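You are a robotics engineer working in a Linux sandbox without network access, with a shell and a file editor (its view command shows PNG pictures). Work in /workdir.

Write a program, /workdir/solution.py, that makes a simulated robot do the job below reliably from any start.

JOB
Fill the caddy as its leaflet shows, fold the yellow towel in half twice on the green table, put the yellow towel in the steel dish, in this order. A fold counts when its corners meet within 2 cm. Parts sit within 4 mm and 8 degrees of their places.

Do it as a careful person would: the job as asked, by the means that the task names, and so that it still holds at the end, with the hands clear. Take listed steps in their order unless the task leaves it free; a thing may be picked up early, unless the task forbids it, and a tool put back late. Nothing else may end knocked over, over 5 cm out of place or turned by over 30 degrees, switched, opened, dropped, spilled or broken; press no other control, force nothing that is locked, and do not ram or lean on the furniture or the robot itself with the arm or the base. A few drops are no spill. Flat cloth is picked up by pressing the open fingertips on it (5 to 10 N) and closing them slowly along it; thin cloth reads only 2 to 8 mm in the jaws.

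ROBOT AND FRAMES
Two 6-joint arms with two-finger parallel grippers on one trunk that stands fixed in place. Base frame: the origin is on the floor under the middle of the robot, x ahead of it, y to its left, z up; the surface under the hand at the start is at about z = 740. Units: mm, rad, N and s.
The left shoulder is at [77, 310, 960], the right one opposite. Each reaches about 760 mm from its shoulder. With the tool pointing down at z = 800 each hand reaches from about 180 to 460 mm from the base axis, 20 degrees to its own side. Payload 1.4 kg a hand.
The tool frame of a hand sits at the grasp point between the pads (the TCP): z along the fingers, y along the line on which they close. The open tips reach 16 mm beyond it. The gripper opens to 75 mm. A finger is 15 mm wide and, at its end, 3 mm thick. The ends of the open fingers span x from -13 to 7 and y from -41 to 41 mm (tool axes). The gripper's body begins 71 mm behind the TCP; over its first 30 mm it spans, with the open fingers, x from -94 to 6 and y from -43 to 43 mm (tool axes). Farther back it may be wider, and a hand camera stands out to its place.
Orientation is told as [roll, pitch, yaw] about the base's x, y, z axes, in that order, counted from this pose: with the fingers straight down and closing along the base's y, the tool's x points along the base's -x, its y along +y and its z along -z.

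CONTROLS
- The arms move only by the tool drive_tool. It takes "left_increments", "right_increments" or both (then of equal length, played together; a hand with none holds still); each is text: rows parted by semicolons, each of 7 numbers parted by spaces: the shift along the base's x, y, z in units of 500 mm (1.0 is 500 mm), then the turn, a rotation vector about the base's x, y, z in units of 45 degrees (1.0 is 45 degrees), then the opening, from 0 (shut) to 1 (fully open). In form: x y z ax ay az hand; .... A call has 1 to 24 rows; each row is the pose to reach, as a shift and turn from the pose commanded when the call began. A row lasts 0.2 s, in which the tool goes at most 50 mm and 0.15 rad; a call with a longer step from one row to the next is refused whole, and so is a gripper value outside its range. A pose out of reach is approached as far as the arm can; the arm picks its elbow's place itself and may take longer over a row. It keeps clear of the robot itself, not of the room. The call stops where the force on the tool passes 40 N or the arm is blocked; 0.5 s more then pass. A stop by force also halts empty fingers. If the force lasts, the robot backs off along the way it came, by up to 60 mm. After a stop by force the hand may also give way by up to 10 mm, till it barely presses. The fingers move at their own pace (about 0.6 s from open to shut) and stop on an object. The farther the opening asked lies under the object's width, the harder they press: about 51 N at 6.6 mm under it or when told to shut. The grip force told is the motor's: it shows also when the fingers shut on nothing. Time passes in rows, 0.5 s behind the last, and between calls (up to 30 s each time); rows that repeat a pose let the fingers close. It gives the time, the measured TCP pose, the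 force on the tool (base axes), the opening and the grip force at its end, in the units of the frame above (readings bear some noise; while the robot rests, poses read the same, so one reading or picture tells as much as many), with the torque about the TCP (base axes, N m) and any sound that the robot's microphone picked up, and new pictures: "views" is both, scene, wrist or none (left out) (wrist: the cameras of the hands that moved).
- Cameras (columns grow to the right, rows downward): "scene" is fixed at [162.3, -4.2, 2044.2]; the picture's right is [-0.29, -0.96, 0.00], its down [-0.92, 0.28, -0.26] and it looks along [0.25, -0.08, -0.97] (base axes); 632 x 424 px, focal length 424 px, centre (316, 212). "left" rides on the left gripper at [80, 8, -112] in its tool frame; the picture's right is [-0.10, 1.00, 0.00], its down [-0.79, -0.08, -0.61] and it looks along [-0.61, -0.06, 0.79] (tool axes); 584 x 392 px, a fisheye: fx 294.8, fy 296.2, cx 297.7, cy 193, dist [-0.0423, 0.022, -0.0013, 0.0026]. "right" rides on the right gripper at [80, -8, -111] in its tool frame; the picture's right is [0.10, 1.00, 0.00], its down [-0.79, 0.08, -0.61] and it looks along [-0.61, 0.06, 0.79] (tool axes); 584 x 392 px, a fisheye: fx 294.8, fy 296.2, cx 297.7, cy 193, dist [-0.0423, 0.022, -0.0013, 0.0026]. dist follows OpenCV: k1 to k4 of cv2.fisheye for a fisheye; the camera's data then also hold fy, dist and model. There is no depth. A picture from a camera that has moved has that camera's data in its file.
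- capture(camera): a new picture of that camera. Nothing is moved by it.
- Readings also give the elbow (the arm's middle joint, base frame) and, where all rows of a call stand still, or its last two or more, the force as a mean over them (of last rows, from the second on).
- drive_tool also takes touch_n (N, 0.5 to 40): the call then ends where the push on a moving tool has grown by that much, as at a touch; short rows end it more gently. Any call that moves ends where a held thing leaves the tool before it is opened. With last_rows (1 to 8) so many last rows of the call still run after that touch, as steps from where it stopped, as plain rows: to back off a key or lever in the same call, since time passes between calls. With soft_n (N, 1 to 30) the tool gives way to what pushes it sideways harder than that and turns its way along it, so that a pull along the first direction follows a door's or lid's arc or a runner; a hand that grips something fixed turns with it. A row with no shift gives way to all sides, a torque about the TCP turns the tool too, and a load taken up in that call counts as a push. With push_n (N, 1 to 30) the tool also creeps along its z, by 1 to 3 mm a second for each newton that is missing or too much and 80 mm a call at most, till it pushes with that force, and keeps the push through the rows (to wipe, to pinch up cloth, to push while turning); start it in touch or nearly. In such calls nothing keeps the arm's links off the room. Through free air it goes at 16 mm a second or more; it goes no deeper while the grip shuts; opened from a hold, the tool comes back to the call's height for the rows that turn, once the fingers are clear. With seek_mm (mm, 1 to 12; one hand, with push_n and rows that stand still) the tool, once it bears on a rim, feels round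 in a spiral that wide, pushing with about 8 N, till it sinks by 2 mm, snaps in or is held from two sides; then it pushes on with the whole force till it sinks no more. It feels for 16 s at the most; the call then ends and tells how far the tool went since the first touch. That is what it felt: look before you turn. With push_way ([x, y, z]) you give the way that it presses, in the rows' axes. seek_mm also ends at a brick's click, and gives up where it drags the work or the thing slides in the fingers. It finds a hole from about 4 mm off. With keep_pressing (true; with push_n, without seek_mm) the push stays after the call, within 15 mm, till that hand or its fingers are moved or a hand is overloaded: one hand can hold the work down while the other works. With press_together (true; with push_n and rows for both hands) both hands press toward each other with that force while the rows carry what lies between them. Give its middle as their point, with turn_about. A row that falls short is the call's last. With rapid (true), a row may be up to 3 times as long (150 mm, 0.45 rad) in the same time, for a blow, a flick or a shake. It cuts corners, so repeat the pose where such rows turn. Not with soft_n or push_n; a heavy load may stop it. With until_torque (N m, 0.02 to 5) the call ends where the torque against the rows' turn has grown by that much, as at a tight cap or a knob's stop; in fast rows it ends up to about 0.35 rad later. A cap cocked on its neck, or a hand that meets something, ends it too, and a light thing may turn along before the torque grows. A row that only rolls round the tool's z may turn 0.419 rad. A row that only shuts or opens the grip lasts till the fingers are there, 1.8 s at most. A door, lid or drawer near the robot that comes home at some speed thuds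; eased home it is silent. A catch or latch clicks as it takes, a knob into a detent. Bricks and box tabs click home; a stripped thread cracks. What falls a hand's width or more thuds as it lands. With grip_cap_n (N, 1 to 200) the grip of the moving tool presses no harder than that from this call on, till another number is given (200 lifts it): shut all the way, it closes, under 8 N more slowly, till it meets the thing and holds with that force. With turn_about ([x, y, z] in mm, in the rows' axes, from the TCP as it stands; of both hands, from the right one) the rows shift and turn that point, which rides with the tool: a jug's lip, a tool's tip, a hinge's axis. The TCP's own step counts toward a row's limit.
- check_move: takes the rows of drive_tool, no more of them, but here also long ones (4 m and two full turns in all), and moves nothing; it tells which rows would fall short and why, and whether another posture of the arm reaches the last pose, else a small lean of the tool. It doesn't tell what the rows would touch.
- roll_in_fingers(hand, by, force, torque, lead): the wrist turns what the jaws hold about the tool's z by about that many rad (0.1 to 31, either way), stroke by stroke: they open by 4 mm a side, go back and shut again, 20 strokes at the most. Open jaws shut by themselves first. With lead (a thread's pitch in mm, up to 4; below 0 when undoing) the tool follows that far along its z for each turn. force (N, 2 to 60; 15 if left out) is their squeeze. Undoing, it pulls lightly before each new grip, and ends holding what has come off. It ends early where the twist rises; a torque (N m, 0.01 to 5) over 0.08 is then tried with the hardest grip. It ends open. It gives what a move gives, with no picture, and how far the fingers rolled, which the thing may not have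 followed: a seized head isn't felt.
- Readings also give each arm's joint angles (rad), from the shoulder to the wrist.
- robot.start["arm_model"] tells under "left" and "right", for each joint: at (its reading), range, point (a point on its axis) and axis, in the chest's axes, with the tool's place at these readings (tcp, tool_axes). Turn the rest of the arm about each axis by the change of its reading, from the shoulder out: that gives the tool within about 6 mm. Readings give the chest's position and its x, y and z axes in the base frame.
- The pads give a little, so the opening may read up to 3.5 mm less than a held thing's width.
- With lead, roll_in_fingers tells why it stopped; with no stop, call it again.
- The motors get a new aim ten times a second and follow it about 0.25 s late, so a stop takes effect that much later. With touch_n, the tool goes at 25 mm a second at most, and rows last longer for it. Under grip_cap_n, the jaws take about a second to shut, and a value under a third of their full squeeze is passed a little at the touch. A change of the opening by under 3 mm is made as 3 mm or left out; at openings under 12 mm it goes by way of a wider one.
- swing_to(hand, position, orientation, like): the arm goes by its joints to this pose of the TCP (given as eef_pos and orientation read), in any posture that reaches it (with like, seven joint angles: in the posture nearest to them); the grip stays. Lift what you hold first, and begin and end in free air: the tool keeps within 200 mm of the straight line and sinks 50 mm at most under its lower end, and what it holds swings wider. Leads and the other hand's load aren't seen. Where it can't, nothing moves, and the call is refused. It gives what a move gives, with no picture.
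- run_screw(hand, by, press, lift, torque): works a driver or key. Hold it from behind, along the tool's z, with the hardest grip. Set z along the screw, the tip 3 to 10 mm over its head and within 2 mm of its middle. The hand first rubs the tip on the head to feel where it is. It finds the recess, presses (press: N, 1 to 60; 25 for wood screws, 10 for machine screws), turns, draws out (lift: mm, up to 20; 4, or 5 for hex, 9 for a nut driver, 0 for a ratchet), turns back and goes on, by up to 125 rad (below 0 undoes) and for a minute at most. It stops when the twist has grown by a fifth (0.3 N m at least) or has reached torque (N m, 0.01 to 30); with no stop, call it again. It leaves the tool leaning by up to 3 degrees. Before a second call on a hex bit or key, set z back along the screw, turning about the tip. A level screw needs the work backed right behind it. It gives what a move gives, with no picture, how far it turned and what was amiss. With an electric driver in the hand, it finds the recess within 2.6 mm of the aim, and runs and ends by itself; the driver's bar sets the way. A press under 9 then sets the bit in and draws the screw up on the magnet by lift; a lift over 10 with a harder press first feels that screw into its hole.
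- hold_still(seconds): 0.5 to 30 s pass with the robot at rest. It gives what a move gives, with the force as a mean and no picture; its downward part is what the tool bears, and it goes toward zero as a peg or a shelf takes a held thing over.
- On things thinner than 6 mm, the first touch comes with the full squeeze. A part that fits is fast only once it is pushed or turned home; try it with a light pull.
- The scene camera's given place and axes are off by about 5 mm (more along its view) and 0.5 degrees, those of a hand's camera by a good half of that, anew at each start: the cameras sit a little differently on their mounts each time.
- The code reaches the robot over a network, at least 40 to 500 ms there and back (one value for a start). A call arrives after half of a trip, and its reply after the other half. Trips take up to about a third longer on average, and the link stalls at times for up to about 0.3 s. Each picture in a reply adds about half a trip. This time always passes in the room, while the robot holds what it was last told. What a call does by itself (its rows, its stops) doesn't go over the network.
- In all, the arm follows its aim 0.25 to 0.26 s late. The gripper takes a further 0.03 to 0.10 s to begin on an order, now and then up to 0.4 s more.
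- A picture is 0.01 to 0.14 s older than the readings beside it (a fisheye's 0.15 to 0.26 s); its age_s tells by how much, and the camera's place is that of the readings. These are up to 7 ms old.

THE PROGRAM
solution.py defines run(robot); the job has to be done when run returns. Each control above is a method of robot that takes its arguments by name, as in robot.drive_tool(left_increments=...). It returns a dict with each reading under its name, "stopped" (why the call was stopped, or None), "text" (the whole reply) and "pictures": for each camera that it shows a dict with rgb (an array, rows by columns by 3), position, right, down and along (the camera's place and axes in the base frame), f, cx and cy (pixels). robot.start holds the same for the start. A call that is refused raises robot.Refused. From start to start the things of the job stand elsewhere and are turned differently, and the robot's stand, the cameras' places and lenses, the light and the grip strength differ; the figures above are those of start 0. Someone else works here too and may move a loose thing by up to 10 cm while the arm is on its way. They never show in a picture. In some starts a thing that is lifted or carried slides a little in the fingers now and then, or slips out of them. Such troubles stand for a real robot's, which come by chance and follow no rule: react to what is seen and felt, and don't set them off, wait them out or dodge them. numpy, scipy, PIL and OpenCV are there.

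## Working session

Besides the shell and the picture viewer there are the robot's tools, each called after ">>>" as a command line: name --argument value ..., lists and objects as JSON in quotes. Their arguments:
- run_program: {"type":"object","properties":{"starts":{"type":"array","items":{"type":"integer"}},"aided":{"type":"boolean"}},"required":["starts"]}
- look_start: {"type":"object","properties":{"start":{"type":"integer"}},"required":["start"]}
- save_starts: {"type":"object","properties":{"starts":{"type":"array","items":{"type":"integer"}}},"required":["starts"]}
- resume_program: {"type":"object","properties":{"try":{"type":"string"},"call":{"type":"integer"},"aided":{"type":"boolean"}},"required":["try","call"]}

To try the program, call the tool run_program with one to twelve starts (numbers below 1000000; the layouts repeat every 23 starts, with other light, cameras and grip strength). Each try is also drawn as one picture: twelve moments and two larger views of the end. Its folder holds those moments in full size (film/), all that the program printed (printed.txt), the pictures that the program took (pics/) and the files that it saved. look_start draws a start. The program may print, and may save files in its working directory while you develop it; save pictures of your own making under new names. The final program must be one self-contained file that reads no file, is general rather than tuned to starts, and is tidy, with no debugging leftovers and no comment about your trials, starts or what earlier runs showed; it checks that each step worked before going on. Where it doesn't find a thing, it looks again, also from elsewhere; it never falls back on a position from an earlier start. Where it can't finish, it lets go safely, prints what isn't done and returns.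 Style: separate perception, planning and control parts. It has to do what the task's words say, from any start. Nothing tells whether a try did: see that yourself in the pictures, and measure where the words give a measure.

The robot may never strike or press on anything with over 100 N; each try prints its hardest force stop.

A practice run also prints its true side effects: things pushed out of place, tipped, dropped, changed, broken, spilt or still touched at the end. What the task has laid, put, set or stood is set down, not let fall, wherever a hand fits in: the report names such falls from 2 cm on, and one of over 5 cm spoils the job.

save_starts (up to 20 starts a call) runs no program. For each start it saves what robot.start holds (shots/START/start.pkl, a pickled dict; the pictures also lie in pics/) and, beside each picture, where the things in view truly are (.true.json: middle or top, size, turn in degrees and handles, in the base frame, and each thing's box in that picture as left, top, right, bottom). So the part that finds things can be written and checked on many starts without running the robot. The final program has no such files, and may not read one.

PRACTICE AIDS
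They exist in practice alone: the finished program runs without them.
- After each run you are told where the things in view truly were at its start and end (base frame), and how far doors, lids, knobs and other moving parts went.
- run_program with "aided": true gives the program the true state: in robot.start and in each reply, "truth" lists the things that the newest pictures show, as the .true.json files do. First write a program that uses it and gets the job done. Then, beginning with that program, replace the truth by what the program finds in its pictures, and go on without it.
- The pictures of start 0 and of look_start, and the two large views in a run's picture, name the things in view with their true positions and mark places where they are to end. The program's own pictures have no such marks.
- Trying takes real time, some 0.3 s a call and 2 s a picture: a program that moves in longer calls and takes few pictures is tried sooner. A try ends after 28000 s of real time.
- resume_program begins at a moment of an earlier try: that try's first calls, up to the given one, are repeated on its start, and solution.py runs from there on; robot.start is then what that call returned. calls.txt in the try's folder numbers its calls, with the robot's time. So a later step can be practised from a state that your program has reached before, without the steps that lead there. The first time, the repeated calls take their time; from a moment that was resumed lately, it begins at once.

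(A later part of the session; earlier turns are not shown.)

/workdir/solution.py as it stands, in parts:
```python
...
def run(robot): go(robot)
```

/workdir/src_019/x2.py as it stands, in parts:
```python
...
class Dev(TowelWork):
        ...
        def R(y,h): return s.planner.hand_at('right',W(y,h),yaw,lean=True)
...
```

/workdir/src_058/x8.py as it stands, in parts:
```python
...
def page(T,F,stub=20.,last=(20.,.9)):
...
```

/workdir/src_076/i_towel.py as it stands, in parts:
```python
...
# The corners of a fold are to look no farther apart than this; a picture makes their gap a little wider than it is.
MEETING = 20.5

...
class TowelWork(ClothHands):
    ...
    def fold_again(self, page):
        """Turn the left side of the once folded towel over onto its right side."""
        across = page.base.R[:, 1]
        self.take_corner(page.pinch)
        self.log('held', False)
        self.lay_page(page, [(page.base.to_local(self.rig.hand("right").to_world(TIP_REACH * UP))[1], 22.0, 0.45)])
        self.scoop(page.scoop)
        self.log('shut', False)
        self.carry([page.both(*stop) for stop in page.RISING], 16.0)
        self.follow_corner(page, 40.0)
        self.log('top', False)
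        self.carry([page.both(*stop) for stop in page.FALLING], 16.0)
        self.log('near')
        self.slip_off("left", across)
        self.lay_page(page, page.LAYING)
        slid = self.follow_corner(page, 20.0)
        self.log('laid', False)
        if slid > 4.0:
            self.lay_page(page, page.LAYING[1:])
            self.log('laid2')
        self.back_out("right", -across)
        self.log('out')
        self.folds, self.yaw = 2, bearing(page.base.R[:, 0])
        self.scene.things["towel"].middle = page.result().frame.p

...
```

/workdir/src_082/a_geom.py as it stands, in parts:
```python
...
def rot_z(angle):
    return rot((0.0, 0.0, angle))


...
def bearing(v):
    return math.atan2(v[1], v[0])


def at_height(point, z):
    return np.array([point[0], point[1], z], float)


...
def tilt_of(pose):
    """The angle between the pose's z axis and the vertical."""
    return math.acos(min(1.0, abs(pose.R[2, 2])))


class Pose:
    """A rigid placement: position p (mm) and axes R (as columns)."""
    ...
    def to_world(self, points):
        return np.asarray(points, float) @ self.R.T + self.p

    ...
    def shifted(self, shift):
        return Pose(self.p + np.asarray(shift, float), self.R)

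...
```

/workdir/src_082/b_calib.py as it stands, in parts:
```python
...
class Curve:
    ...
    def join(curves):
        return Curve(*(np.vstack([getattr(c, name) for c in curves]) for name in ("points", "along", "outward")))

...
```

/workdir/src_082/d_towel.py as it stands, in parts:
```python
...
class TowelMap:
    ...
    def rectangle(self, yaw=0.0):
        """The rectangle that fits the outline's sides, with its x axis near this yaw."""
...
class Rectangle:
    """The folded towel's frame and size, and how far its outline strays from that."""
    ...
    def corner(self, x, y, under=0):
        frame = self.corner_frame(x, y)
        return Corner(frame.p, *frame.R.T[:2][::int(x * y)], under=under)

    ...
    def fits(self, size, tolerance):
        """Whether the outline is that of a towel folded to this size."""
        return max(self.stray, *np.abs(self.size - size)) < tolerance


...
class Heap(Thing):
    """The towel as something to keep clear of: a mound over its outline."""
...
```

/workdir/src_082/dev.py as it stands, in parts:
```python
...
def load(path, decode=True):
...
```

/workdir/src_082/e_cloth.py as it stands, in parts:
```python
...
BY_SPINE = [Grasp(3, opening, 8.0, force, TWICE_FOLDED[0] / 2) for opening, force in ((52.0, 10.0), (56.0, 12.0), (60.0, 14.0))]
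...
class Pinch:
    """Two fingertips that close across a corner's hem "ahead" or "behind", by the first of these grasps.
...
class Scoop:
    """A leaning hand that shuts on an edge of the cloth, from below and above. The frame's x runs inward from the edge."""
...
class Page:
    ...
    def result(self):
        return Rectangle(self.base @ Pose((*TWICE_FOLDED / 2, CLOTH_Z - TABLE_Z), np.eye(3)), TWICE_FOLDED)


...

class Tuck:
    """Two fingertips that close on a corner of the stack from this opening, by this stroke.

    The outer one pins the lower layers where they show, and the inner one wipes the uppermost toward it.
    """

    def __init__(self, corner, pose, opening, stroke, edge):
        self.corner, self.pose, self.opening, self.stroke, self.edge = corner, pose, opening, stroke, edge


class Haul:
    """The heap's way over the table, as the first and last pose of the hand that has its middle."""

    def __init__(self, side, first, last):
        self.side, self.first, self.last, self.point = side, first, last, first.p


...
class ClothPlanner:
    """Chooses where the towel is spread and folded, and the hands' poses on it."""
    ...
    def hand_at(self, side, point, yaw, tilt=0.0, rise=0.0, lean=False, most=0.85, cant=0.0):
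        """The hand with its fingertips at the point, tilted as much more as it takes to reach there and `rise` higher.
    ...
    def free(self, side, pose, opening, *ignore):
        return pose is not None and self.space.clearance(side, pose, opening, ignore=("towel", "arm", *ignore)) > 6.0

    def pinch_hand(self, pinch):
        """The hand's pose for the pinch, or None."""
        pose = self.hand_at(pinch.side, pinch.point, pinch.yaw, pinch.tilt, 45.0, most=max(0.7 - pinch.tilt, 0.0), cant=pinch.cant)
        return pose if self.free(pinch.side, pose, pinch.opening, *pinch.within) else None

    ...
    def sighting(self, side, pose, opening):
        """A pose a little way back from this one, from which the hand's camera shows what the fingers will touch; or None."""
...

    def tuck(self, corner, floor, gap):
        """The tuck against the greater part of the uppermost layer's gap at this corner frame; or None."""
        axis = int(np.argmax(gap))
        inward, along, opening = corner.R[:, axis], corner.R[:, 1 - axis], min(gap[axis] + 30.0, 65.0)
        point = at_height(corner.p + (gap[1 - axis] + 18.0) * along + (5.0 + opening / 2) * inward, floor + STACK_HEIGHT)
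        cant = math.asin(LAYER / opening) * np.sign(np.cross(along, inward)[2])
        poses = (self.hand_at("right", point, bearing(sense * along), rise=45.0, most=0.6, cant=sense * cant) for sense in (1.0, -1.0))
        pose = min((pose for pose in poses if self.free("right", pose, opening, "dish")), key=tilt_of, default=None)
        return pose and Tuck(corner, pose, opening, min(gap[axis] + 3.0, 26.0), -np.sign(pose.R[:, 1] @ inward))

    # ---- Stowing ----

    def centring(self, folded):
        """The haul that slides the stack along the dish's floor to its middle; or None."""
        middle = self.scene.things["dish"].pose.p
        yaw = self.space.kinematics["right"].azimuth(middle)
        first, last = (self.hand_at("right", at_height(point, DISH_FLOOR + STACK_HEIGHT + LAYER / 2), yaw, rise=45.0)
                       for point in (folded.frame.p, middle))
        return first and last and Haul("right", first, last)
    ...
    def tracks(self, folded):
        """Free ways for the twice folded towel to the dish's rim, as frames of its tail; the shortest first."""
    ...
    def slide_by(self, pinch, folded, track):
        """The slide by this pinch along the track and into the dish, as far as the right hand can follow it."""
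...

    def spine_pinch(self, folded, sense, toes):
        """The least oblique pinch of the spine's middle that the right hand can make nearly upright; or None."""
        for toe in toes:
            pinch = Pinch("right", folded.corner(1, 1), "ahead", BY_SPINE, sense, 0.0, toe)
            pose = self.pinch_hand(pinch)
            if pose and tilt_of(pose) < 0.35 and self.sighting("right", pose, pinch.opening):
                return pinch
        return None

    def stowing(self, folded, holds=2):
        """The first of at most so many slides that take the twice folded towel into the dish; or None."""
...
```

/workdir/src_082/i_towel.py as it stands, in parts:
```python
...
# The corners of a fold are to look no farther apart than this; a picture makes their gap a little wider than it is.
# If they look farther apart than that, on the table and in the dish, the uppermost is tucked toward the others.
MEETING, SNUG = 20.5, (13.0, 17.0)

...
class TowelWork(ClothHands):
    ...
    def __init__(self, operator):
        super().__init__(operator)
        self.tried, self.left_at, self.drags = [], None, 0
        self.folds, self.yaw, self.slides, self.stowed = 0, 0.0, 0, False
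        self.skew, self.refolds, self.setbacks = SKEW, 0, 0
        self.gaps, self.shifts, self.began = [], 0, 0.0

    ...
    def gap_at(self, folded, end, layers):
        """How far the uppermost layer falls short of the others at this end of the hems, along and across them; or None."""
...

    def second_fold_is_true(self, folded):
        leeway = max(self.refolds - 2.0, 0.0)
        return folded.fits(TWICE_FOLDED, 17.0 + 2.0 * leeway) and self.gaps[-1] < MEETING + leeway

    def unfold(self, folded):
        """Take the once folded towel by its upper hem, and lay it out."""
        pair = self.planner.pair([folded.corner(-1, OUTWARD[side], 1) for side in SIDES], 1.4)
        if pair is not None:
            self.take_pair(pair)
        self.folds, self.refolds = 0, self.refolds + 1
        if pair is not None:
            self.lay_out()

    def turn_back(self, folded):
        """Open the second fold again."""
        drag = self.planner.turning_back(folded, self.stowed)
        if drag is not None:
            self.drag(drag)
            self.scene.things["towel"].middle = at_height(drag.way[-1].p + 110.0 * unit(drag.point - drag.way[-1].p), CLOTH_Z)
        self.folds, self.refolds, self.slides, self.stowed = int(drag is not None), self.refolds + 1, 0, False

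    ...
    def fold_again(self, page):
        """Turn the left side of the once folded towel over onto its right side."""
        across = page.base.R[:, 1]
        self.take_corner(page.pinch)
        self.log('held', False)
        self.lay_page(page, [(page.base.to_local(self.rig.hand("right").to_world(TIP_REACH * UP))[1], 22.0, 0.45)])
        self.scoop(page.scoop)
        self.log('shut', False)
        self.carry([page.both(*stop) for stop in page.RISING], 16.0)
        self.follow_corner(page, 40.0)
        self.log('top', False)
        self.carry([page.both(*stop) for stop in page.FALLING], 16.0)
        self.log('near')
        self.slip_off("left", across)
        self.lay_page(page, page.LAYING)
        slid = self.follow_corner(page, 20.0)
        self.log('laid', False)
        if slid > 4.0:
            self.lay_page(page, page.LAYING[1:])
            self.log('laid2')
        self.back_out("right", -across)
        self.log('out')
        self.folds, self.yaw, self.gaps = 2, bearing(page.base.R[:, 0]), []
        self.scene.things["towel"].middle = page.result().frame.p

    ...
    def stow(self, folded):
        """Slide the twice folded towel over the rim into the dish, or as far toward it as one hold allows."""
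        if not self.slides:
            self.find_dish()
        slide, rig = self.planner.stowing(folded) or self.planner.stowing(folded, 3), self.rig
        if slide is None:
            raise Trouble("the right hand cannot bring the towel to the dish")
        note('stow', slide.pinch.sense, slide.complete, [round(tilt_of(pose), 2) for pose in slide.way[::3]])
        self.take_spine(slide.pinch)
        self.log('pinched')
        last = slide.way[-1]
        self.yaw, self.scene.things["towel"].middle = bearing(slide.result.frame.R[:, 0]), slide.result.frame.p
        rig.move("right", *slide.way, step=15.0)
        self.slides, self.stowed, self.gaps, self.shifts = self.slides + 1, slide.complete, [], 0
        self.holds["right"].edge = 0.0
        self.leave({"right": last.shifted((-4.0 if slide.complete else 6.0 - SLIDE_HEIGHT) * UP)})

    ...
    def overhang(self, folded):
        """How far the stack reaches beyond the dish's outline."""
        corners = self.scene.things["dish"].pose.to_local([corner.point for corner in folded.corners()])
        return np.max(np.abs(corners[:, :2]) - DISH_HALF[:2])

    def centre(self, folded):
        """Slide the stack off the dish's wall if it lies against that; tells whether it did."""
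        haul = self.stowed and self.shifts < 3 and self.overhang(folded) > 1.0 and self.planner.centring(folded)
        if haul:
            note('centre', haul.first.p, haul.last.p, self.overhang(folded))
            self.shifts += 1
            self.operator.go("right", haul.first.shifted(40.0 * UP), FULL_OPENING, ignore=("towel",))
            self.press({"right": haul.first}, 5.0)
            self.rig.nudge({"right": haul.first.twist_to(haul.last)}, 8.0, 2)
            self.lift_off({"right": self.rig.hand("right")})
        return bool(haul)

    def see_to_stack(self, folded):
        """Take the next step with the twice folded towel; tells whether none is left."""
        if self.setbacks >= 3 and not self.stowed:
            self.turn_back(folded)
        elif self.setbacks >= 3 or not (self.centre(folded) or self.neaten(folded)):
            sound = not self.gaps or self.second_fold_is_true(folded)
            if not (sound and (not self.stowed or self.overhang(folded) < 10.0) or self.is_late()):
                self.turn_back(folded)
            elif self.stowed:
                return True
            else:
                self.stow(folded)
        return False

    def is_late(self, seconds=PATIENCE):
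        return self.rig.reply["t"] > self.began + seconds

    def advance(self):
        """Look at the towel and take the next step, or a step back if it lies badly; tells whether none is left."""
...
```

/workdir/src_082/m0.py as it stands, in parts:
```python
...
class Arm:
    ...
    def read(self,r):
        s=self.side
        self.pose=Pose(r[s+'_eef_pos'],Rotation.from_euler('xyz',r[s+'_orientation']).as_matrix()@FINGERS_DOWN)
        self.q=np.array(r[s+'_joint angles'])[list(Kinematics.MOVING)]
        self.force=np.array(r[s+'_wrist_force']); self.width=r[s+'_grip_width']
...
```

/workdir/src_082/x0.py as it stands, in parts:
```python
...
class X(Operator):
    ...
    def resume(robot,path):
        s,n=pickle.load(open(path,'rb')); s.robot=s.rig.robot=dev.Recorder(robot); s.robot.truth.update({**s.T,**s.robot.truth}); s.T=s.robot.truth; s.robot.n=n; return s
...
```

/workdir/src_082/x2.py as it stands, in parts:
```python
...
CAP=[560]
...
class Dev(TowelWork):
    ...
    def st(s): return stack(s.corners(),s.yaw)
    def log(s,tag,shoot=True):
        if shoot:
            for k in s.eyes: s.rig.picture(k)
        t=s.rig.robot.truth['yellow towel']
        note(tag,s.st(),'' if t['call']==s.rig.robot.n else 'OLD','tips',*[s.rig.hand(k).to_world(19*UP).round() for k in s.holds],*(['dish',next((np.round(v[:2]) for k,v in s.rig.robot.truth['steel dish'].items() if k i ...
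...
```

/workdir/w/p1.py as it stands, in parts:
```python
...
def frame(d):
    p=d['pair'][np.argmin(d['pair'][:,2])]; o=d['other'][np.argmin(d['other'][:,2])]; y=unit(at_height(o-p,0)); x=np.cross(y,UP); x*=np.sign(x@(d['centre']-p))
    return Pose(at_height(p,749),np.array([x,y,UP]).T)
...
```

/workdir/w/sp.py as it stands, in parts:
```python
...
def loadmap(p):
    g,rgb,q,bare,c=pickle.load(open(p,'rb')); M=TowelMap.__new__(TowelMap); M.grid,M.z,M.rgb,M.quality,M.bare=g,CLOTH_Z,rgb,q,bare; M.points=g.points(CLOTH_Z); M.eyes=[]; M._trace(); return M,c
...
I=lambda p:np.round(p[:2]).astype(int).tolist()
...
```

```bash
cd /workdir; cat > w/t35.py <<'E'
import sys; sys.path.insert(0,'/workdir/w')
from sp import *
from multiprocessing import Pool
def one(run):
    out=[]
    for f in sorted(glob.glob(run+'/state_r*.pkl')):
        op,n,truth,T=pickle.load(open(f,'rb'))
        if T.folds==2 and not T.stowed and not T.slides:
            maps=[p for p in sorted(glob.glob(run+'/map_*.pkl')) if int(p[-7:-4])>n]
            if not maps: continue
            M,c=loadmap(maps[0]); F=M.rectangle(T.yaw); C=ClothPlanner(op.space); op.scene.things['towel']=Heap(M); op.space.arms={}; t=time.time()
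            old=C.spine_pinch; C.spine_pinch=lambda folded,sense,toes: old(folded,sense,[0.0])
            out=[run[-11:],n,I(F.frame.p),'yaw %.2f'%bearing(F.frame.R[:,0])]
            for k in range(3):
                s=C.stowing(F) or C.stowing(F,3)
                if s is None: out.append('NONE'); break
                p=s.pinch; edge=Pose(at_height(p.corner.point+p.inset*p.corner.ahead,TABLE_Z),rot_z(bearing(p.corner.behind)))
                pose=C.hand_at('right',edge.to_world(Scoop.START),p.yaw,cant=np.sign(p.cant)*.6,most=.4); ok=C.free('right',pose,52.) and bool(C.sighting('right',pose,52.))
                out+=['|',p.sense,len(s.way),'scoop',ok,pose and round(tilt_of(pose),2),I(s.result.frame.p),round(bearing(s.result.frame.R[:,0]),2)]
                if s.complete: break
                F=s.result
            out.append('%.1fs'%(time.time()-t)); break
    return ' '.join(map(str,out))
with Pool(6) as P:
    for r in P.imap(one,sorted(glob.glob('/workdir/runs/076_*')+glob.glob('/workdir/runs/082_*'))):
        if r: print(r,flush=True)
E
nproc; time python w/t35.py
```

```text
2
076_start70 539 [364, -128] yaw -0.05 | -1.0 12 scoop True 0.61 [426, -238] -2.05 | 1.0 19 scoop False None [382, -588] -3.12 0.6s
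076_start71 361 [388, -108] yaw -0.03 | -1.0 18 scoop True 0.63 [426, -116] -1.79 | 1.0 15 scoop False None [387, -393] -3.12 0.7s
076_start72 723 [420, -185] yaw 0.05 | -1.0 22 scoop True 0.6 [465, -276] -2.12 | 1.0 24 scoop False None [297, -639] -3.1 4.8s
076_start73 362 [407, -120] yaw -0.03 | -1.0 25 scoop True 0.64 [449, -201] -1.86 | 1.0 20 scoop False None [392, -529] -3.09 9.2s
076_start75 503 [420, -116] yaw 0.02 | -1.0 24 scoop True 0.64 [463, -212] -1.95 | 1.0 19 scoop False None [349, -489] -3.11 9.5s
076_start76 323 [403, -112] yaw -0.02 | -1.0 16 scoop True 0.64 [459, -188] -2.0 | 1.0 21 scoop False None [386, -586] -3.11 3.7s
076_start79 315 [422, -116] yaw 0.10 | -1.0 27 scoop True 0.63 [441, -202] -1.95 | 1.0 16 scoop False None [392, -483] -3.1 8.1s
076_start80 648 [404, -112] yaw 0.04 | -1.0 22 scoop True 0.62 [431, -177] -1.97 | 1.0 13 scoop False None [428, -437] 3.1 5.4s
076_start81 375 [406, -149] yaw -0.00 | -1.0 17 scoop True 0.63 [460, -236] -2.08 | 1.0 21 scoop False None [418, -626] 3.13 4.6s
082_start82 412 [435, -142] yaw 0.23 | -1.0 25 scoop True 0.61 [443, -202] -2.02 | 1.0 21 scoop False None [349, -526] 3.12 10.9s
082_start83 709 [371, -120] yaw 0.02 | -1.0 17 scoop True 0.61 [422, -156] -1.77 | 1.0 23 scoop False None [297, -536] -3.1 4.5s
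082_start85 448 [419, -126] yaw 0.05 | -1.0 21 scoop True 0.61 [449, -183] -1.89 | 1.0 15 scoop False None [433, -443] -3.12 4.5s
082_start86 493 [398, -180] yaw 0.11 | -1.0 15 scoop True 0.6 [467, -261] -2.11 | 1.0 20 scoop False None [391, -634] -3.1 0.7s
082_start88 444 [402, -129] yaw 0.12 | -1.0 19 scoop True 0.6 [425, -108] -1.71 | 1.0 15 scoop False None [392, -391] -3.12 1.1s
082_start89 343 [424, -126] yaw 0.14 | -1.0 22 scoop True 0.62 [454, -191] -1.99 | 1.0 18 scoop False None [389, -529] -3.1 6.3s
082_start90 378 [392, -123] yaw 0.06 | -1.0 14 scoop True 0.61 [462, -234] -2.09 | 1.0 17 scoop False None [386, -537] 3.11 0.5s
082_start91 338 [388, -135] yaw 0.13 | -1.0 18 scoop True 0.6 [453, -208] -1.91 | 1.0 21 scoop False None [388, -536] -3.11 5.4s
082_start92 413 [401, -118] yaw 0.04 | -1.0 20 scoop True 0.63 [451, -199] -1.96 | 1.0 19 scoop False None [449, -531] 3.11 5.8s
real	0m17.510s
user	0m32.924s
sys	0m0.333s
```

```bash
cd /workdir; grep -n "def shortfall" -A32 src/d_towel.py; grep -n "def layer_ends" -A48 src/d_towel.py; grep -n "def edge_near" -A22 src/d_towel.py; grep -n "class Rectangle" -A45 src/d_towel.py
```

```text
266:def shortfall(view, corner, layers):
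267-    """How far the uppermost of so many layers falls short of the others along this corner frame's axes; or None."""
268-    upper = layer_ends(view, corner, corner.p[2] + LAYER * layers, True, start=55.0)
269-    outer = layer_ends(view, corner, corner.p[2] + LAYER * (layers - 1) / 2, False, 4.0, 55.0)
270-    return None if upper is None or outer is None else np.maximum(upper - outer, 0.0)[:2]
271-
272-
273-class Heap(Thing):
274-    """The towel as something to keep clear of: a mound over its outline."""
275-
276-    def __init__(self, towel):
277-        self.grid, self.middle = towel.grid, towel.middle
278-        self.gaps = towel.grid.cell * (ndimage.distance_transform_edt(~towel.mask)
279-                                       - ndimage.distance_transform_edt(towel.mask))
280-
281-    def distance(self, points):
282-        gaps, heights = self.grid.lookup(self.gaps, points, 200.0), np.asarray(points)[..., 2] - TABLE_Z
283-        return np.maximum(np.maximum(gaps + 8.0, heights - 55.0), 0.7 * (gaps + heights))
284-
285-    def hides(self, eye, points):
286-        rays = line_of_sight(eye, points)[0]
287-        return np.any([self.distance(points - back * rays) < -3.0 for back in (10.0, 25.0, 40.0)], axis=0)
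248:def layer_ends(view, corner, z, uppermost, near=15.0, start=65.0):
249-    """Where the uppermost layer, or else the cloth as a whole, ends at this corner frame; None if that is not seen.
250-
251-    Lines are followed outward from within the cloth: a layer's edge shows as a sudden fall in brightness.
252-    """
253-    run, depths = np.arange(start, -30.0, -0.5), np.array([near, near, 0.0])
254-    for axis, spread in ((0, 30.0), (1, 30.0), (0, 14.0), (1, 14.0)):
255-        lines = depths[1 - axis] + np.linspace(4.0, 4.0 + spread, 12)
256-        rgb = view.colours(at_height(corner.p, z) + lines[:, None, None] * corner.R[:, 1 - axis]
257-                           + run[:, None] * corner.R[:, axis])
258-        shade = ndimage.gaussian_filter(np.log(rgb[..., 0] + rgb[..., 1] + 10.0), 0.7)
259-        ends = (rgb[..., 0] < 1.35 * rgb[..., 2])[:, 3:-2] | uppermost & (shade[:, :-5] - shade[:, 5:] > 0.13)
260-        if ends.any(axis=1).mean() < 0.7:
261-            return None
262-        depths[axis] = np.median(run[ends.argmax(axis=1)][ends.any(axis=1)]) - (2.0 if uppermost else 1.0)
263-    return depths
264-
265-
266-def shortfall(view, corner, layers):
267-    """How far the uppermost of so many layers falls short of the others along this corner frame's axes; or None."""
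268-    upper = layer_ends(view, corner, corner.p[2] + LAYER * layers, True, start=55.0)
269-    outer = layer_ends(view, corner, corner.p[2] + LAYER * (layers - 1) / 2, False, 4.0, 55.0)
270-    return None if upper is None or outer is None else np.maximum(upper - outer, 0.0)[:2]
271-
272-
273-class Heap(Thing):
274-    """The towel as something to keep clear of: a mound over its outline."""
275-
276-    def __init__(self, towel):
277-        self.grid, self.middle = towel.grid, towel.middle
278-        self.gaps = towel.grid.cell * (ndimage.distance_transform_edt(~towel.mask)
279-                                       - ndimage.distance_transform_edt(towel.mask))
280-
281-    def distance(self, points):
282-        gaps, heights = self.grid.lookup(self.gaps, points, 200.0), np.asarray(points)[..., 2] - TABLE_Z
283-        return np.maximum(np.maximum(gaps + 8.0, heights - 55.0), 0.7 * (gaps + heights))
284-
285-    def hides(self, eye, points):
286-        rays = line_of_sight(eye, points)[0]
287-        return np.any([self.distance(points - back * rays) < -3.0 for back in (10.0, 25.0, 40.0)], axis=0)
165:    def edge_near(self, frame, reach=30.0):
166-        """The frame, shifted along its x onto the outline; or None."""
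167-        seen = self.outline[self.grid.lookup(ndimage.minimum_filter(self.quality, 5), self.outline) > 0.05]
168-        x, y, _ = frame.to_local(seen).T
169-        near = x[(np.abs(y) < 15.0) & (np.abs(x) < reach)]
170-        return frame.shifted(np.median(near) * frame.R[:, 0]) if len(near) > 4 else None
171-
172-    def hem_end(self, held, hem):
173-        """The corner whose hem, "ahead" or "behind", runs straight to a hand that holds its other end; or None."""
174-        for corner in self.corners():
175-            toward = at_height(held - corner.point, 0.0)
176-            if corner.flaw < 3.5 and 185.0 < np.linalg.norm(toward) < TOWEL_WIDTH + 8.0 and getattr(corner, hem) @ unit(toward) > 0.85:
177-                return corner
178-        return None
179-
180-    def straight_run(self, corner, sign):
181-        """How far the outline runs on from the corner, ahead (1) or behind (-1), without a bend."""
182-        points = self.stretch(corner.index, 0.0, sign * 420.0)
183-        chords = line_of_sight(points[0], points[10:])[0]
184-        turned = np.sum(chords[:-12] * line_of_sight(points[10:-12], points[22:])[0], axis=1) < 0.87
185-        return self.STEP * (14 + np.argmax([*turned, True]))
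186-
187-    def hems(self, left_at=None):
226:class Rectangle:
227-    """The folded towel's frame and size, and how far its outline strays from that."""
228-
229-    def __init__(self, frame, size, strays=0.0):
230-        self.frame, self.size, self.stray = frame, size, float(np.quantile(strays, 0.95))
231-
232-    def corner_frame(self, x, y):
233-        """The frame at a corner (x and y are 1 or -1) whose axes run inward along the sides."""
234-        return self.frame @ Pose((x * self.size[0] / 2, y * self.size[1] / 2, 0.0), np.diag([-x, -y, 1.0]))
235-
236-    def corner(self, x, y, under=0):
237-        frame = self.corner_frame(x, y)
238-        return Corner(frame.p, *frame.R.T[:2][::int(x * y)], under=under)
239-
240-    def corners(self):
241-        return [self.corner(x, y) for x, y in ((-1, 1), (-1, -1), (1, -1), (1, 1))]
242-
243-    def fits(self, size, tolerance):
244-        """Whether the outline is that of a towel folded to this size."""
245-        return max(self.stray, *np.abs(self.size - size)) < tolerance
246-
247-
248-def layer_ends(view, corner, z, uppermost, near=15.0, start=65.0):
249-    """Where the uppermost layer, or else the cloth as a whole, ends at this corner frame; None if that is not seen.
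250-
251-    Lines are followed outward from within the cloth: a layer's edge shows as a sudden fall in brightness.
252-    """
253-    run, depths = np.arange(start, -30.0, -0.5), np.array([near, near, 0.0])
254-    for axis, spread in ((0, 30.0), (1, 30.0), (0, 14.0), (1, 14.0)):
255-        lines = depths[1 - axis] + np.linspace(4.0, 4.0 + spread, 12)
256-        rgb = view.colours(at_height(corner.p, z) + lines[:, None, None] * corner.R[:, 1 - axis]
257-                           + run[:, None] * corner.R[:, axis])
258-        shade = ndimage.gaussian_filter(np.log(rgb[..., 0] + rgb[..., 1] + 10.0), 0.7)
259-        ends = (rgb[..., 0] < 1.35 * rgb[..., 2])[:, 3:-2] | uppermost & (shade[:, :-5] - shade[:, 5:] > 0.13)
260-        if ends.any(axis=1).mean() < 0.7:
261-            return None
262-        depths[axis] = np.median(run[ends.argmax(axis=1)][ends.any(axis=1)]) - (2.0 if uppermost else 1.0)
263-    return depths
264-
265-
266-def shortfall(view, corner, layers):
267-    """How far the uppermost of so many layers falls short of the others along this corner frame's axes; or None."""
268-    upper = layer_ends(view, corner, corner.p[2] + LAYER * layers, True, start=55.0)
269-    outer = layer_ends(view, corner, corner.p[2] + LAYER * (layers - 1) / 2, False, 4.0, 55.0)
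270-    return None if upper is None or outer is None else np.maximum(upper - outer, 0.0)[:2]
271-
```

```bash
cd /workdir; cp -r src src_083pre; python - <<'E'
import sys,re; sys.path.insert(0,'w'); from sub import sub
s=open('src/e_cloth.py').read()
a=s.index('class Tuck:'); b=s.index('class Haul:'); s=s[:a]+s[b:]
a=s.index('    def tuck(self'); b=s.index('    # ---- Stowing'); s=s[:a]+s[b:]
a=s.index('    def spine_pinch(')
s=s[:a]+'''    def spine_pinches(self, folded, most_tilt):
        """The pinches square across the spine's middle that the right hand can make."""
        for sense in (1.0, -1.0):
            pinch = Pinch("right", folded.corner(1, 1), "ahead", BY_SPINE, sense)
            pose = self.pinch_hand(pinch)
            if pose and tilt_of(pose) < most_tilt and self.sighting("right", pose, pinch.opening):
                yield pinch

    def stowing(self, folded, holds, most_tilt):
        """The first of at most so many slides that take the twice folded towel into the dish; or None."""
        pinches = list(self.spine_pinches(folded, most_tilt))
        for track in self.tracks(folded) if pinches else ():
            slide = max((self.slide_by(pinch, folded, track) for pinch in pinches), key=lambda slide: len(slide.way))
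            ends = (Rectangle(slide.result.frame.shifted((play, 0.0, 0.0)), TWICE_FOLDED) for play in (18.0, 0.0))
            if slide.complete or holds > 1 and len(slide.way) > 3 and all(self.stowing(end, holds - 1, most_tilt) for end in ends):
                return slide
        return None
'''
open('src/e_cloth.py','w').write(s)
s=open('src/i_towel.py').read()
a=s.index('    def tuck(self'); b=s.index('    def unfold(')
s=s[:a]+'''    def second_fold_is_true(self, folded):
        """Whether the corners meet; before the towel is in the dish, nearly is enough."""
        leeway = max(self.refolds - 2.0, 0.0) + (0.0 if self.stowed else 2.0)
        if not folded.fits(TWICE_FOLDED, 17.0 + 2.0 * leeway):
            return False
        gap = self.gap_at(folded, "right", 4)
        return gap is None or np.linalg.norm(gap) < MEETING + leeway

'''+s[b:]
a=s.index('    def see_to_stack('); b=s.index('    def is_late(')
s=s[:a]+'''    def stack_is_sound(self, folded):
        if self.stowed:
            return self.overhang(folded) < 10.0 and self.second_fold_is_true(folded)
        return self.slides > 0 or self.second_fold_is_true(folded)

    def see_to_stack(self, folded):
        """Take the next step with the twice folded towel; tells whether none is left."""
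        if self.stowed and self.setbacks < 3 and self.centre(folded):
            return False
        if self.setbacks >= 3 and not self.stowed or not (self.is_late() or self.stack_is_sound(folded)):
            self.turn_back(folded)
        elif self.stowed:
            return True
        else:
            self.stow(folded)
        return False

'''+s[b:]
open('src/i_towel.py','w').write(s)
sub('src/i_towel.py','''# If they look farther apart than that, on the table and in the dish, the uppermost is tucked toward the others.
MEETING, SNUG = 20.5, (13.0, 17.0)''','MEETING = 20.5',
'self.gaps, self.shifts, self.began = [], 0, 0.0','self.shifts, self.began = 0, 0.0',
'self.folds, self.yaw, self.gaps = 2, bearing(page.base.R[:, 0]), []','self.folds, self.yaw = 2, bearing(page.base.R[:, 0])',
'self.slides, self.stowed, self.gaps, self.shifts = self.slides + 1, slide.complete, [], 0','self.slides, self.stowed, self.shifts = self.slides + 1, slide.complete, 0',
'self.planner.stowing(folded) or self.planner.stowing(folded, 3), self.rig','self.planner.stowing(folded, 2, 0.35) or self.planner.stowing(folded, 3, 0.6), self.rig',
'haul = self.stowed and self.shifts < 3 and self.overhang(folded) > 1.0 and','haul = self.shifts < 2 and self.overhang(folded) > 4.0 and',
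"""        self.slides, self.stowed, self.shifts = self.slides + 1""","""        self.log('slid')
        self.slides, self.stowed, self.shifts = self.slides + 1""")
E
cat > src/x18.py <<'E'
"""dev-only: stow by the production code"""
from x2 import *
import e_cloth, i_towel
class Back(Exception): pass
def go(robot,path):
    op,T=resume(robot,path); op.scene.handled=set(); T.shifts=0; T.began=0.; CAP[0]=9999
    def back(f): raise Back()
    T.turn_back=back
    return op,T
def finish(T):
    try:
        for _ in range(6):
            if T.advance(): print('done'); break
    except Back: print('rejected')
    print(T.st())
E
cat > solution.py <<'E'
import sys; sys.path.insert(0,'/workdir/src')
from x18 import *
def run(robot):
    op,T=go(robot,'/workdir/runs/076_start79/state_r315.pkl'); finish(T)
E
grep -n "centre" -B1 -A1 runs/082_start*/dbg.txt | grep -E "centre" | cut -c1-170; python - <<'E'
import sys; sys.path.insert(0,'/workdir/src')
import x18
E
```

```text
runs/082_start82/dbg.txt:220:512 centre [ 361.  -507.1  785. ] [ 345.8 -530.6  785. ] 4.15
runs/082_start83/dbg.txt:20:54 located soap True (array([430.8, 126.8, 753. ]), array([-0., -0., 10.])) [{'centre': [435.0, 125.0, 753.0], 'size': [37.0, 37.0, 26.0], 'ya
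runs/082_start83/dbg.txt:111:171 located brush True (array([398.4, 154.1, 755.9]), array([2.7, 9.6, 0.2])) [{'centre': [402.0, 152.0, 756.0], 'size': [34.0, 34.0, 91.0], 
runs/082_start84/dbg.txt:13:39 located bowl True (array([327.5,  20.7, 766.9]), array([-5. , -8.3,  2.4])) [{'centre': [342.0, 19.0, 767.0], 'size': [58.0, 57.0, 42.0], '
runs/082_start84/dbg.txt:36:93 located bowl False None [{'centre': [342.0, 19.0, 767.0], 'size': [58.0, 57.0, 42.0], 'yaw': -90.0, 'tilt': 77, 'foot_top_z': [729.0, 805.0
runs/082_start84/dbg.txt:50:137 located bowl False None [{'centre': [342.0, 19.0, 767.0], 'size': [58.0, 57.0, 42.0], 'yaw': -90.0, 'tilt': 77, 'foot_top_z': [729.0, 805.
runs/082_start84/dbg.txt:64:181 located bowl False None [{'centre': [342.0, 19.0, 767.0], 'size': [58.0, 57.0, 42.0], 'yaw': -90.0, 'tilt': 77, 'foot_top_z': [729.0, 805.
runs/082_start84/dbg.txt:71:203 located bowl True (array([ 275.1, -596.8,  766.9]), array([-0.8,  9.7,  2.4])) [{'centre': [342.0, 19.0, 767.0], 'size': [58.0, 57.0, 42.0
runs/082_start84/dbg.txt:79:212 located bowl False (array([ 275.1, -596.8,  766.9]), array([-0.8,  9.7,  2.4])) [{'centre': [342.0, 19.0, 767.0], 'size': [58.0, 57.0, 42.
runs/082_start85/dbg.txt:39:78 located wax True (array([616. ,  55.3, 767.9]), array([-0., -0., 10.])) [{'centre': [617.0, 62.0, 768.0], 'size': [22.0, 22.0, 56.0], 'yaw'
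runs/082_start85/dbg.txt:254:548 centre [ 418.9 -425.7  785. ] [ 432.1 -439.8  785. ] 2.65
runs/082_start85/dbg.txt:257:560 centre [ 424.4 -430.8  785. ] [ 432.1 -439.8  785. ] 9.43
runs/082_start85/dbg.txt:260:573 centre [ 429.5 -431.7  785. ] [ 432.1 -439.8  785. ] 1.23
runs/082_start86/dbg.txt:89:136 located talc True (array([ 409.3, -119.5,  801.5]), array([-0.,  0., 10.])) [{'centre': [413.0, -118.0, 801.0], 'size': [28.0, 28.0, 75.0]
runs/082_start86/dbg.txt:253:605 centre [ 388.6 -615.3  785. ] [ 389.7 -635.1  785.3] 6.93
runs/082_start86/dbg.txt:260:631 centre [ 393.7 -606.9  785. ] [ 389.7 -635.1  785.3] 29.62
runs/082_start86/dbg.txt:263:640 centre [ 391.  -628.3  785.3] [ 389.7 -635.1  785.3] 5.36
runs/082_start87/dbg.txt:27:83 located bowl False None [{'centre': [378.0, 450.0, 767.0], 'size': [58.0, 57.0, 42.0], 'yaw': -4.0, 'tilt': 77, 'foot_top_z': [734.0, 799.0
runs/082_start87/dbg.txt:32:105 located bowl True (array([ 296.1, -548.1,  766.9]), array([1. , 9.7, 2.4])) [{'centre': [378.0, 450.0, 767.0], 'size': [58.0, 57.0, 42.0],
runs/082_start87/dbg.txt:49:158 located bowl False None [{'centre': [378.0, 450.0, 767.0], 'size': [58.0, 57.0, 42.0], 'yaw': -4.0, 'tilt': 77, 'foot_top_z': [734.0, 799.
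runs/082_start87/dbg.txt:56:180 located bowl True (array([ 299.5, -547.6,  766.9]), array([1.1, 9.7, 2.4])) [{'centre': [378.0, 450.0, 767.0], 'size': [58.0, 57.0, 42.0],
runs/082_start87/dbg.txt:70:211 located bowl True (array([ 279.8, -324.3,  766.9]), array([ 1.7, -9.6,  2.4])) [{'centre': [378.0, 450.0, 767.0], 'size': [58.0, 57.0, 42.
runs/082_start87/dbg.txt:81:220 located bowl False (array([ 279.8, -324.3,  766.9]), array([ 1.7, -9.6,  2.4])) [{'centre': [378.0, 450.0, 767.0], 'size': [58.0, 57.0, 42
runs/082_start88/dbg.txt:222:524 centre [ 393.6 -371.6  785. ] [ 388.5 -390.9  785. ] 4.43
runs/082_start88/dbg.txt:229:548 centre [ 389.8 -379.6  785. ] [ 388.5 -390.9  785. ] 3.9
runs/082_start88/dbg.txt:236:572 centre [ 392.4 -373.3  785. ] [ 388.5 -390.9  785. ] 21.07
runs/082_start89/dbg.txt:191:440 centre [ 416.3 -506.5  785. ] [ 385.7 -532.8  785. ] 6.92
runs/082_start89/dbg.txt:198:467 centre [ 386.9 -513.7  785. ] [ 385.7 -532.8  785. ] 2.17
runs/082_start90/dbg.txt:93:141 located flask True (array([413.8, 279.4, 758. ]), array([ 0.2, 10. , -0. ])) [{'centre': [424.0, 278.0, 758.0], 'size': [36.0, 36.0, 90.0]
runs/082_start90/dbg.txt:113:181 located flask True (array([412.5, 295.7, 758. ]), array([ 0., 10., -0.])) [{'centre': [424.0, 295.0, 758.0], 'size': [36.0, 36.0, 90.0], 
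runs/082_start91/dbg.txt:182:410 centre [ 398.4 -522.9  785. ] [ 384.8 -539.8  785. ] 3.16
runs/082_start91/dbg.txt:193:452 centre [ 421.6 -515.5  785. ] [ 384.8 -539.8  785. ] 9.65
runs/082_start91/dbg.txt:200:480 centre [ 391.4 -515.4  785. ] [ 384.8 -539.8  785. ] 8.15
runs/082_start92/dbg.txt:203:480 centre [ 458.4 -515.4  785. ] [ 446.  -530.9  785. ] 8.09
runs/082_start92/dbg.txt:206:493 centre [ 452.7 -521.   785. ] [ 446.  -530.9  785. ] 2.82
runs/082_start92/dbg.txt:213:521 centre [ 469.7 -512.9  785. ] [ 446.  -530.9  785. ] 7.62
Traceback (most recent call last):
  File "<stdin>", line 56, in <module>
  File "/workdir/w/sub.py", line 2, in sub
    p='/workdir/src/'+p; s=open(p).read()
                           ~~~~^^^
FileNotFoundError: [Errno 2] No such file or directory: '/workdir/src/src/i_towel.py'
```

```bash
cd /workdir; python - <<'E'
import sys,re; sys.path.insert(0,'w'); from sub import sub
sub('i_towel.py','''# If they look farther apart than that, on the table and in the dish, the uppermost is tucked toward the others.
MEETING, SNUG = 20.5, (13.0, 17.0)''','MEETING = 20.5',
'self.gaps, self.shifts, self.began = [], 0, 0.0','self.shifts, self.began = 0, 0.0',
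'self.folds, self.yaw, self.gaps = 2, bearing(page.base.R[:, 0]), []','self.folds, self.yaw = 2, bearing(page.base.R[:, 0])',
'self.slides, self.stowed, self.gaps, self.shifts = self.slides + 1, slide.complete, [], 0','self.slides, self.stowed, self.shifts = self.slides + 1, slide.complete, 0',
'self.planner.stowing(folded) or self.planner.stowing(folded, 3), self.rig','self.planner.stowing(folded, 2, 0.35) or self.planner.stowing(folded, 3, 0.6), self.rig',
'haul = self.stowed and self.shifts < 3 and self.overhang(folded) > 1.0 and','haul = self.shifts < 2 and self.overhang(folded) > 4.0 and',
"""        self.slides, self.stowed, self.shifts = self.slides + 1""","""        self.log('slid')
        self.slides, self.stowed, self.shifts = self.slides + 1""")
E
python - <<'E'
import sys; sys.path.insert(0,'/workdir/src')
import x18
E
grep -n "gaps\b" src/i_towel.py; grep -n "STACK_HEIGHT\|Tuck\|tuck" src/[a-j]_*.py; sed -n '/def stow/,/def is_late/p' src/i_towel.py
```

```text
src/e_cloth.py:172:SLIDE_ARM, SLIDE_PIVOT, SLIDE_HEIGHT, STACK_HEIGHT = 116.0, 155.0, 20.0, 19.0
src/e_cloth.py:542:        first, last = (self.hand_at("right", at_height(point, DISH_FLOOR + STACK_HEIGHT + LAYER / 2), yaw, rise=45.0)
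    def stow(self, folded):
        """Slide the twice folded towel over the rim into the dish, or as far toward it as one hold allows."""
        if not self.slides:
            self.find_dish()
        slide, rig = self.planner.stowing(folded, 2, 0.35) or self.planner.stowing(folded, 3, 0.6), self.rig
        if slide is None:
            raise Trouble("the right hand cannot bring the towel to the dish")
        note('stow', slide.pinch.sense, slide.complete, [round(tilt_of(pose), 2) for pose in slide.way[::3]])
        self.take_spine(slide.pinch)
        self.log('pinched')
        last = slide.way[-1]
        self.yaw, self.scene.things["towel"].middle = bearing(slide.result.frame.R[:, 0]), slide.result.frame.p
        rig.move("right", *slide.way, step=15.0)
        self.log('slid')
        self.slides, self.stowed, self.shifts = self.slides + 1, slide.complete, 0
        self.holds["right"].edge = 0.0
        self.leave({"right": last.shifted((-4.0 if slide.complete else 6.0 - SLIDE_HEIGHT) * UP)})

    def find_towel(self):
        if "towel" in self.scene.lost or "towel" not in self.scene.things:
            self.scene.lost.discard("towel")
            self.operator.survey()
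        if "towel" not in self.scene.things:
            raise Trouble("the towel cannot be found")
        size, cell = (100.0, 1.5) if self.folds else (150.0, 2.0)
        return self.map_towel(self.scene.things["towel"].middle, size, cell, DISH_FLOOR + LAYER if self.stowed else CLOTH_Z)

    def overhang(self, folded):
        """How far the stack reaches beyond the dish's outline."""
        corners = self.scene.things["dish"].pose.to_local([corner.point for corner in folded.corners()])
        return np.max(np.abs(corners[:, :2]) - DISH_HALF[:2])

    def centre(self, folded):
        """Slide the stack off the dish's wall if it lies against that; tells whether it did."""
        haul = self.shifts < 2 and self.overhang(folded) > 4.0 and self.planner.centring(folded)
        if haul:
            note('centre', haul.first.p, haul.last.p, self.overhang(folded))
            self.shifts += 1
            self.operator.go("right", haul.first.shifted(40.0 * UP), FULL_OPENING, ignore=("towel",))
            self.press({"right": haul.first}, 5.0)
            self.rig.nudge({"right": haul.first.twist_to(haul.last)}, 8.0, 2)
            self.lift_off({"right": self.rig.hand("right")})
        return bool(haul)

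    def stack_is_sound(self, folded):
        if self.stowed:
            return self.overhang(folded) < 10.0 and self.second_fold_is_true(folded)
        return self.slides > 0 or self.second_fold_is_true(folded)

    def see_to_stack(self, folded):
        """Take the next step with the twice folded towel; tells whether none is left."""
        if self.stowed and self.setbacks < 3 and self.centre(folded):
            return False
        if self.setbacks >= 3 and not self.stowed or not (self.is_late() or self.stack_is_sound(folded)):
            self.turn_back(folded)
        elif self.stowed:
            return True
        else:
            self.stow(folded)
        return False

    def is_late(self, seconds=PATIENCE):
```

>>> resume_program --try "076_start79" --call 315 --aided true

```text
start 79: the program crashed; ended at 595 s after 0 calls; force stops 0; side effects: none; picture: runs/083_start79/film.png
truly, at the start (base frame, mm): wooden caddy middle [291.0, 224.0, 752.0], turned -85.0 degrees; lather bowl middle [460.0, 87.0, 761.0], turned -161.0 degrees; lather brush middle [404.0, 346.0, 785.0], turned -88.0 degrees; wax stick middle [606.0, 84.0, 768.0], turned -162.0 degrees; aftershave flask middle [470.0, 257.0, 785.0], turned -74.0 degrees; talc shaker middle [584.0, -2.0, 777.0], turned 36.0 degrees; beard oil middle [478.0, 198.0, 772.0], turned -159.0 degrees; soap cake middle [550.0, 84.0, 753.0], turned -155.0 degrees; bowl lid middle [506.0, 389.0, 753.0], turned -138.0 degrees; yellow towel middle [428.0, -141.0, 760.0], its own corners [[433.0, -73.0, 743.0], [346.0, -205.0, 747.0], [480.0, -294.0, 743.0], [517.0, -92.0, 743.0]], 31% lying open; green table top [560.0, -100.0, 740.0], turned -90.0 degrees; steel dish top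 [395.0, -485.0, 744.0], turned -90.0 degrees; steel dish middle [395.0, -485.0, 755.0], turned -90.0 degrees; caddy leaflet middle [758.0, 214.0, 873.0], turned -88.0 degrees
truly, at the end (base frame, mm): wooden caddy middle [295.0, 267.0, 752.0], turned -90.0 degrees; lather bowl middle [283.0, 334.0, 768.0], turned -141.0 degrees; lather brush middle [316.0, 270.0, 792.0], turned -162.0 degrees; wax stick middle [265.0, 270.0, 775.0], turned -133.0 degrees; aftershave flask middle [312.0, 224.0, 792.0], turned -113.0 degrees; talc shaker middle [279.0, 179.0, 784.0], turned 65.0 degrees; beard oil middle [260.0, 227.0, 779.0], turned -167.0 degrees; bowl lid middle [283.0, 333.0, 796.0], turned -157.0 degrees; yellow towel middle [419.0, -123.0, 753.0], its own corners [[337.0, -184.0, 764.0], [329.0, -196.0, 763.0], [333.0, -197.0, 748.0], [336.0, -200.0, 743.0]], 26% lying open; green table top [560.0, -100.0, 740.0], turned -90.0 degrees; steel dish top [395.0, -485.0, 744.0], turned -90.0 degrees; steel dish middle [395.0, -485.0, 755.0], turned -90.0 degrees; caddy leaflet middle [758.0, 214.0, 873.0], turned -88.0 degrees
Traceback (most recent call last):
  File "solution.py", line 4, in run
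    op,T=go(robot,'/workdir/runs/076_start79/state_r315.pkl'); finish(T)
                                                               ~~~~~~^^^
  File "/workdir/src/x18.py", line 13, in finish
    if T.advance(): print('done'); break
       ~~~~~~~~~^^
  File "/workdir/src/x2.py", line 44, in advance
    save(s.operator,'r%03d'%s.rig.robot.n,s); print('round',s.rig.robot.n,s.folds,s.st() if s.folds else '')
    ~~~~^^^^^^^^^^^^^^^^^^^^^^^^^^^^^^^^^^^^
  File "/workdir/src/x1.py", line 25, in save
    r=op.rig.robot; op.rig.robot=None; pickle.dump((op,r.n,r.truth,*more),open(f'state_{tag}.pkl','wb')); op.rig.robot=r; note('saved',tag)
                                       ~~~~~~~~~~~^^^^^^^^^^^^^^^^^^^^^^^^^^^^^^^^^^^^^^^^^^^^^^^^^^^^^^
AttributeError: Can't get local object 'go.<locals>.back'
```

```bash
cd /workdir; cut -c1-190 $(ls -d runs/*_start79 | tail -1)/dbg.txt
```

```text
cut: runs/083_start79/dbg.txt: No such file or directory
```

```bash
cd /workdir; python - <<'E'
import sys,re; sys.path.insert(0,'w'); from sub import sub
sub('x18.py',"""    def back(f): raise Back()
    T.turn_back=back
""","""    Dev.turn_back=back
""","def go(","def back(s,f): raise Back()\ndef go(")
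E
```

```text
(no output)
```

>>> resume_program --try "076_start79" --call 315 --aided true

```text
start 79: the program ran to its end; ended at 740 s after 69 calls; force stops 0; side effects: none; picture: runs/084_start79/film.png
truly, at the start (base frame, mm): wooden caddy middle [291.0, 224.0, 752.0], turned -85.0 degrees; lather bowl middle [460.0, 87.0, 761.0], turned -161.0 degrees; lather brush middle [404.0, 346.0, 785.0], turned -88.0 degrees; wax stick middle [606.0, 84.0, 768.0], turned -162.0 degrees; aftershave flask middle [470.0, 257.0, 785.0], turned -74.0 degrees; talc shaker middle [584.0, -2.0, 777.0], turned 36.0 degrees; beard oil middle [478.0, 198.0, 772.0], turned -159.0 degrees; soap cake middle [550.0, 84.0, 753.0], turned -155.0 degrees; bowl lid middle [506.0, 389.0, 753.0], turned -138.0 degrees; yellow towel middle [428.0, -141.0, 760.0], its own corners [[433.0, -73.0, 743.0], [346.0, -205.0, 747.0], [480.0, -294.0, 743.0], [517.0, -92.0, 743.0]], 31% lying open; green table top [560.0, -100.0, 740.0], turned -90.0 degrees; steel dish top [395.0, -485.0, 744.0], turned -90.0 degrees; steel dish middle [395.0, -485.0, 755.0], turned -90.0 degrees; caddy leaflet middle [758.0, 214.0, 873.0], turned -88.0 degrees
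truly, at the end (base frame, mm): wooden caddy middle [295.0, 267.0, 752.0], turned -90.0 degrees; lather bowl middle [283.0, 334.0, 768.0], turned -141.0 degrees; lather brush middle [316.0, 270.0, 792.0], turned -162.0 degrees; wax stick middle [265.0, 270.0, 775.0], turned -133.0 degrees; aftershave flask middle [312.0, 224.0, 792.0], turned -113.0 degrees; talc shaker middle [279.0, 179.0, 784.0], turned 65.0 degrees; beard oil middle [260.0, 227.0, 779.0], turned -167.0 degrees; bowl lid middle [283.0, 333.0, 796.0], turned -157.0 degrees; yellow towel middle [396.0, -471.0, 756.0], its own corners [[498.0, -447.0, 767.0], [501.0, -414.0, 765.0], [499.0, -415.0, 752.0], [496.0, -412.0, 747.0]], 27% lying open; green table top [560.0, -100.0, 740.0], turned -90.0 degrees; steel dish top [395.0, -485.0, 744.0], turned -90.0 degrees; steel dish middle [395.0, -485.0, 755.0], turned -90.0 degrees; label feeder middle [441.0, 880.0, 777.0], turned -90.0 degrees
round 315 2 four 3210[336,-200,743] [-3,3,5] [-7,5,20] [3,16,21] max 16
round 349 2 four 3210[424,-84,743] [-4,2,5] [-10,4,18] [-11,30,20] max 32
round 378 2 four 3210[496,-412,747] [-3,3,5] [-5,2,18] [-1,35,20] max 35
rejected
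four 3210[496,-412,747] [-3,3,5] [-5,2,18] [-1,35,20] max 35
```

```bash
cd /workdir; cut -c1-190 $(ls -d runs/*_start79 | tail -1)/dbg.txt
```

```text
315 saved r315
319 rect four 3210[336,-200,743] [-3,3,5] [-7,5,20] [3,16,21] max 16 2 (array([ 422.1, -115.6,  743. ]), 0.09, array([200.6, 150.8]), 4)
322 gap right [ 8.8 17. ] [-27.  -1. 270.]
328 dish [ 392.1 -483.1  755. ] [ 389.4 -483.4  755. ]
328 stow -1.0 False [0.19, 0.19, 0.19, 0.19, 0.19, 0.19, 0.19, 0.19, 0.19]
331 edge right [ 0.9 -9.5  0. ]
336 pinch right 52.0 10.0 tilt 10.92 width 7.8
338 pinched four 3210[336,-200,743] [-2,3,5] [-8,5,19] [3,16,20] max 16  tips [415. -83. 761.] dish [ 395. -485.]
343 slid four 3210[426,-85,743] [-4,2,5] [-9,3,18] [-6,28,22] max 28  tips [ 480. -215.  767.] dish [ 395. -485.]
349 saved r349
356 rect four 3210[424,-84,743] [-4,2,5] [-10,4,18] [-11,30,20] max 32 2 (array([ 452.8, -188.2,  743. ]), -1.92, array([197.3, 145.5]), 11)
356 stow 1.0 True [0.19, 0.19, 0.19, 0.19, 0.26, 0.61, 0.19]
359 edge right [-0.9  0.3  0. ]
365 pinch right 52.0 10.0 tilt 11.28 width 8.7
367 pinched four 3210[426,-85,743] [-4,2,5] [-10,4,18] [-8,29,19] max 30  tips [ 492. -200.  768.] dish [ 395. -485.]
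372 slid four 3210[498,-433,747] [-4,3,5] [-6,2,18] [-1,32,19] max 32  tips [ 394. -538.  759.] dish [ 395. -485.]
378 saved r378
381 rect four 3210[496,-412,747] [-3,3,5] [-5,2,18] [-1,35,20] max 35 2 (array([ 399.4, -471.6,  750. ]), 2.99, array([213.8, 150.5]), 8)
384 gap right [ 1.5 35.8] [-63. -63. 231.]
```

```bash
cd /workdir; cat w/pics.py | head -20; ls runs/084_start79/pics | grep png | tr '\n' ' '; python w/pics.py 084_start79 316 384 4 0.8 right
```

```text
import sys,glob; sys.path.insert(0,'/workdir/src'); sys.path.insert(0,'/workdir/w')
import dev,cv2; from mont import mont
# usage: pics.py run[,run..] from to [cols] [scale] [cams]
runs=sys.argv[1].split(','); a,b=int(sys.argv[2]),int(sys.argv[3]); cols=int(sys.argv[4]) if len(sys.argv)>4 else 4; sc=float(sys.argv[5]) if len(sys.argv)>5 else .75
cams=sys.argv[6] if len(sys.argv)>6 else 'slr'
ims=[];lab=[]
for run in runs:
  for n,name,kw,r in dev.load(f'/workdir/runs/{run}/log.pkl',False):
    if a<=n<=b:
        for c,p in r['pictures'].items():
            if c[0] in cams: ims.append(cv2.imdecode(p['rgb'],1)[...,::-1].copy()); lab.append(f'{run[-7:]} {n}{c[0]}')
mont(ims,cols,'/workdir/w/a.png',scale=sc,labels=lab); print(len(ims))
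362_right.png 366_right.png 369_right.png 372_right.png 375_right.png 379_right.png 386_right.png 391_right.png 402_right.png 405_right.png 408_right.png 417_right.png 422_right.png 432_right.png 435_right.png 14
```

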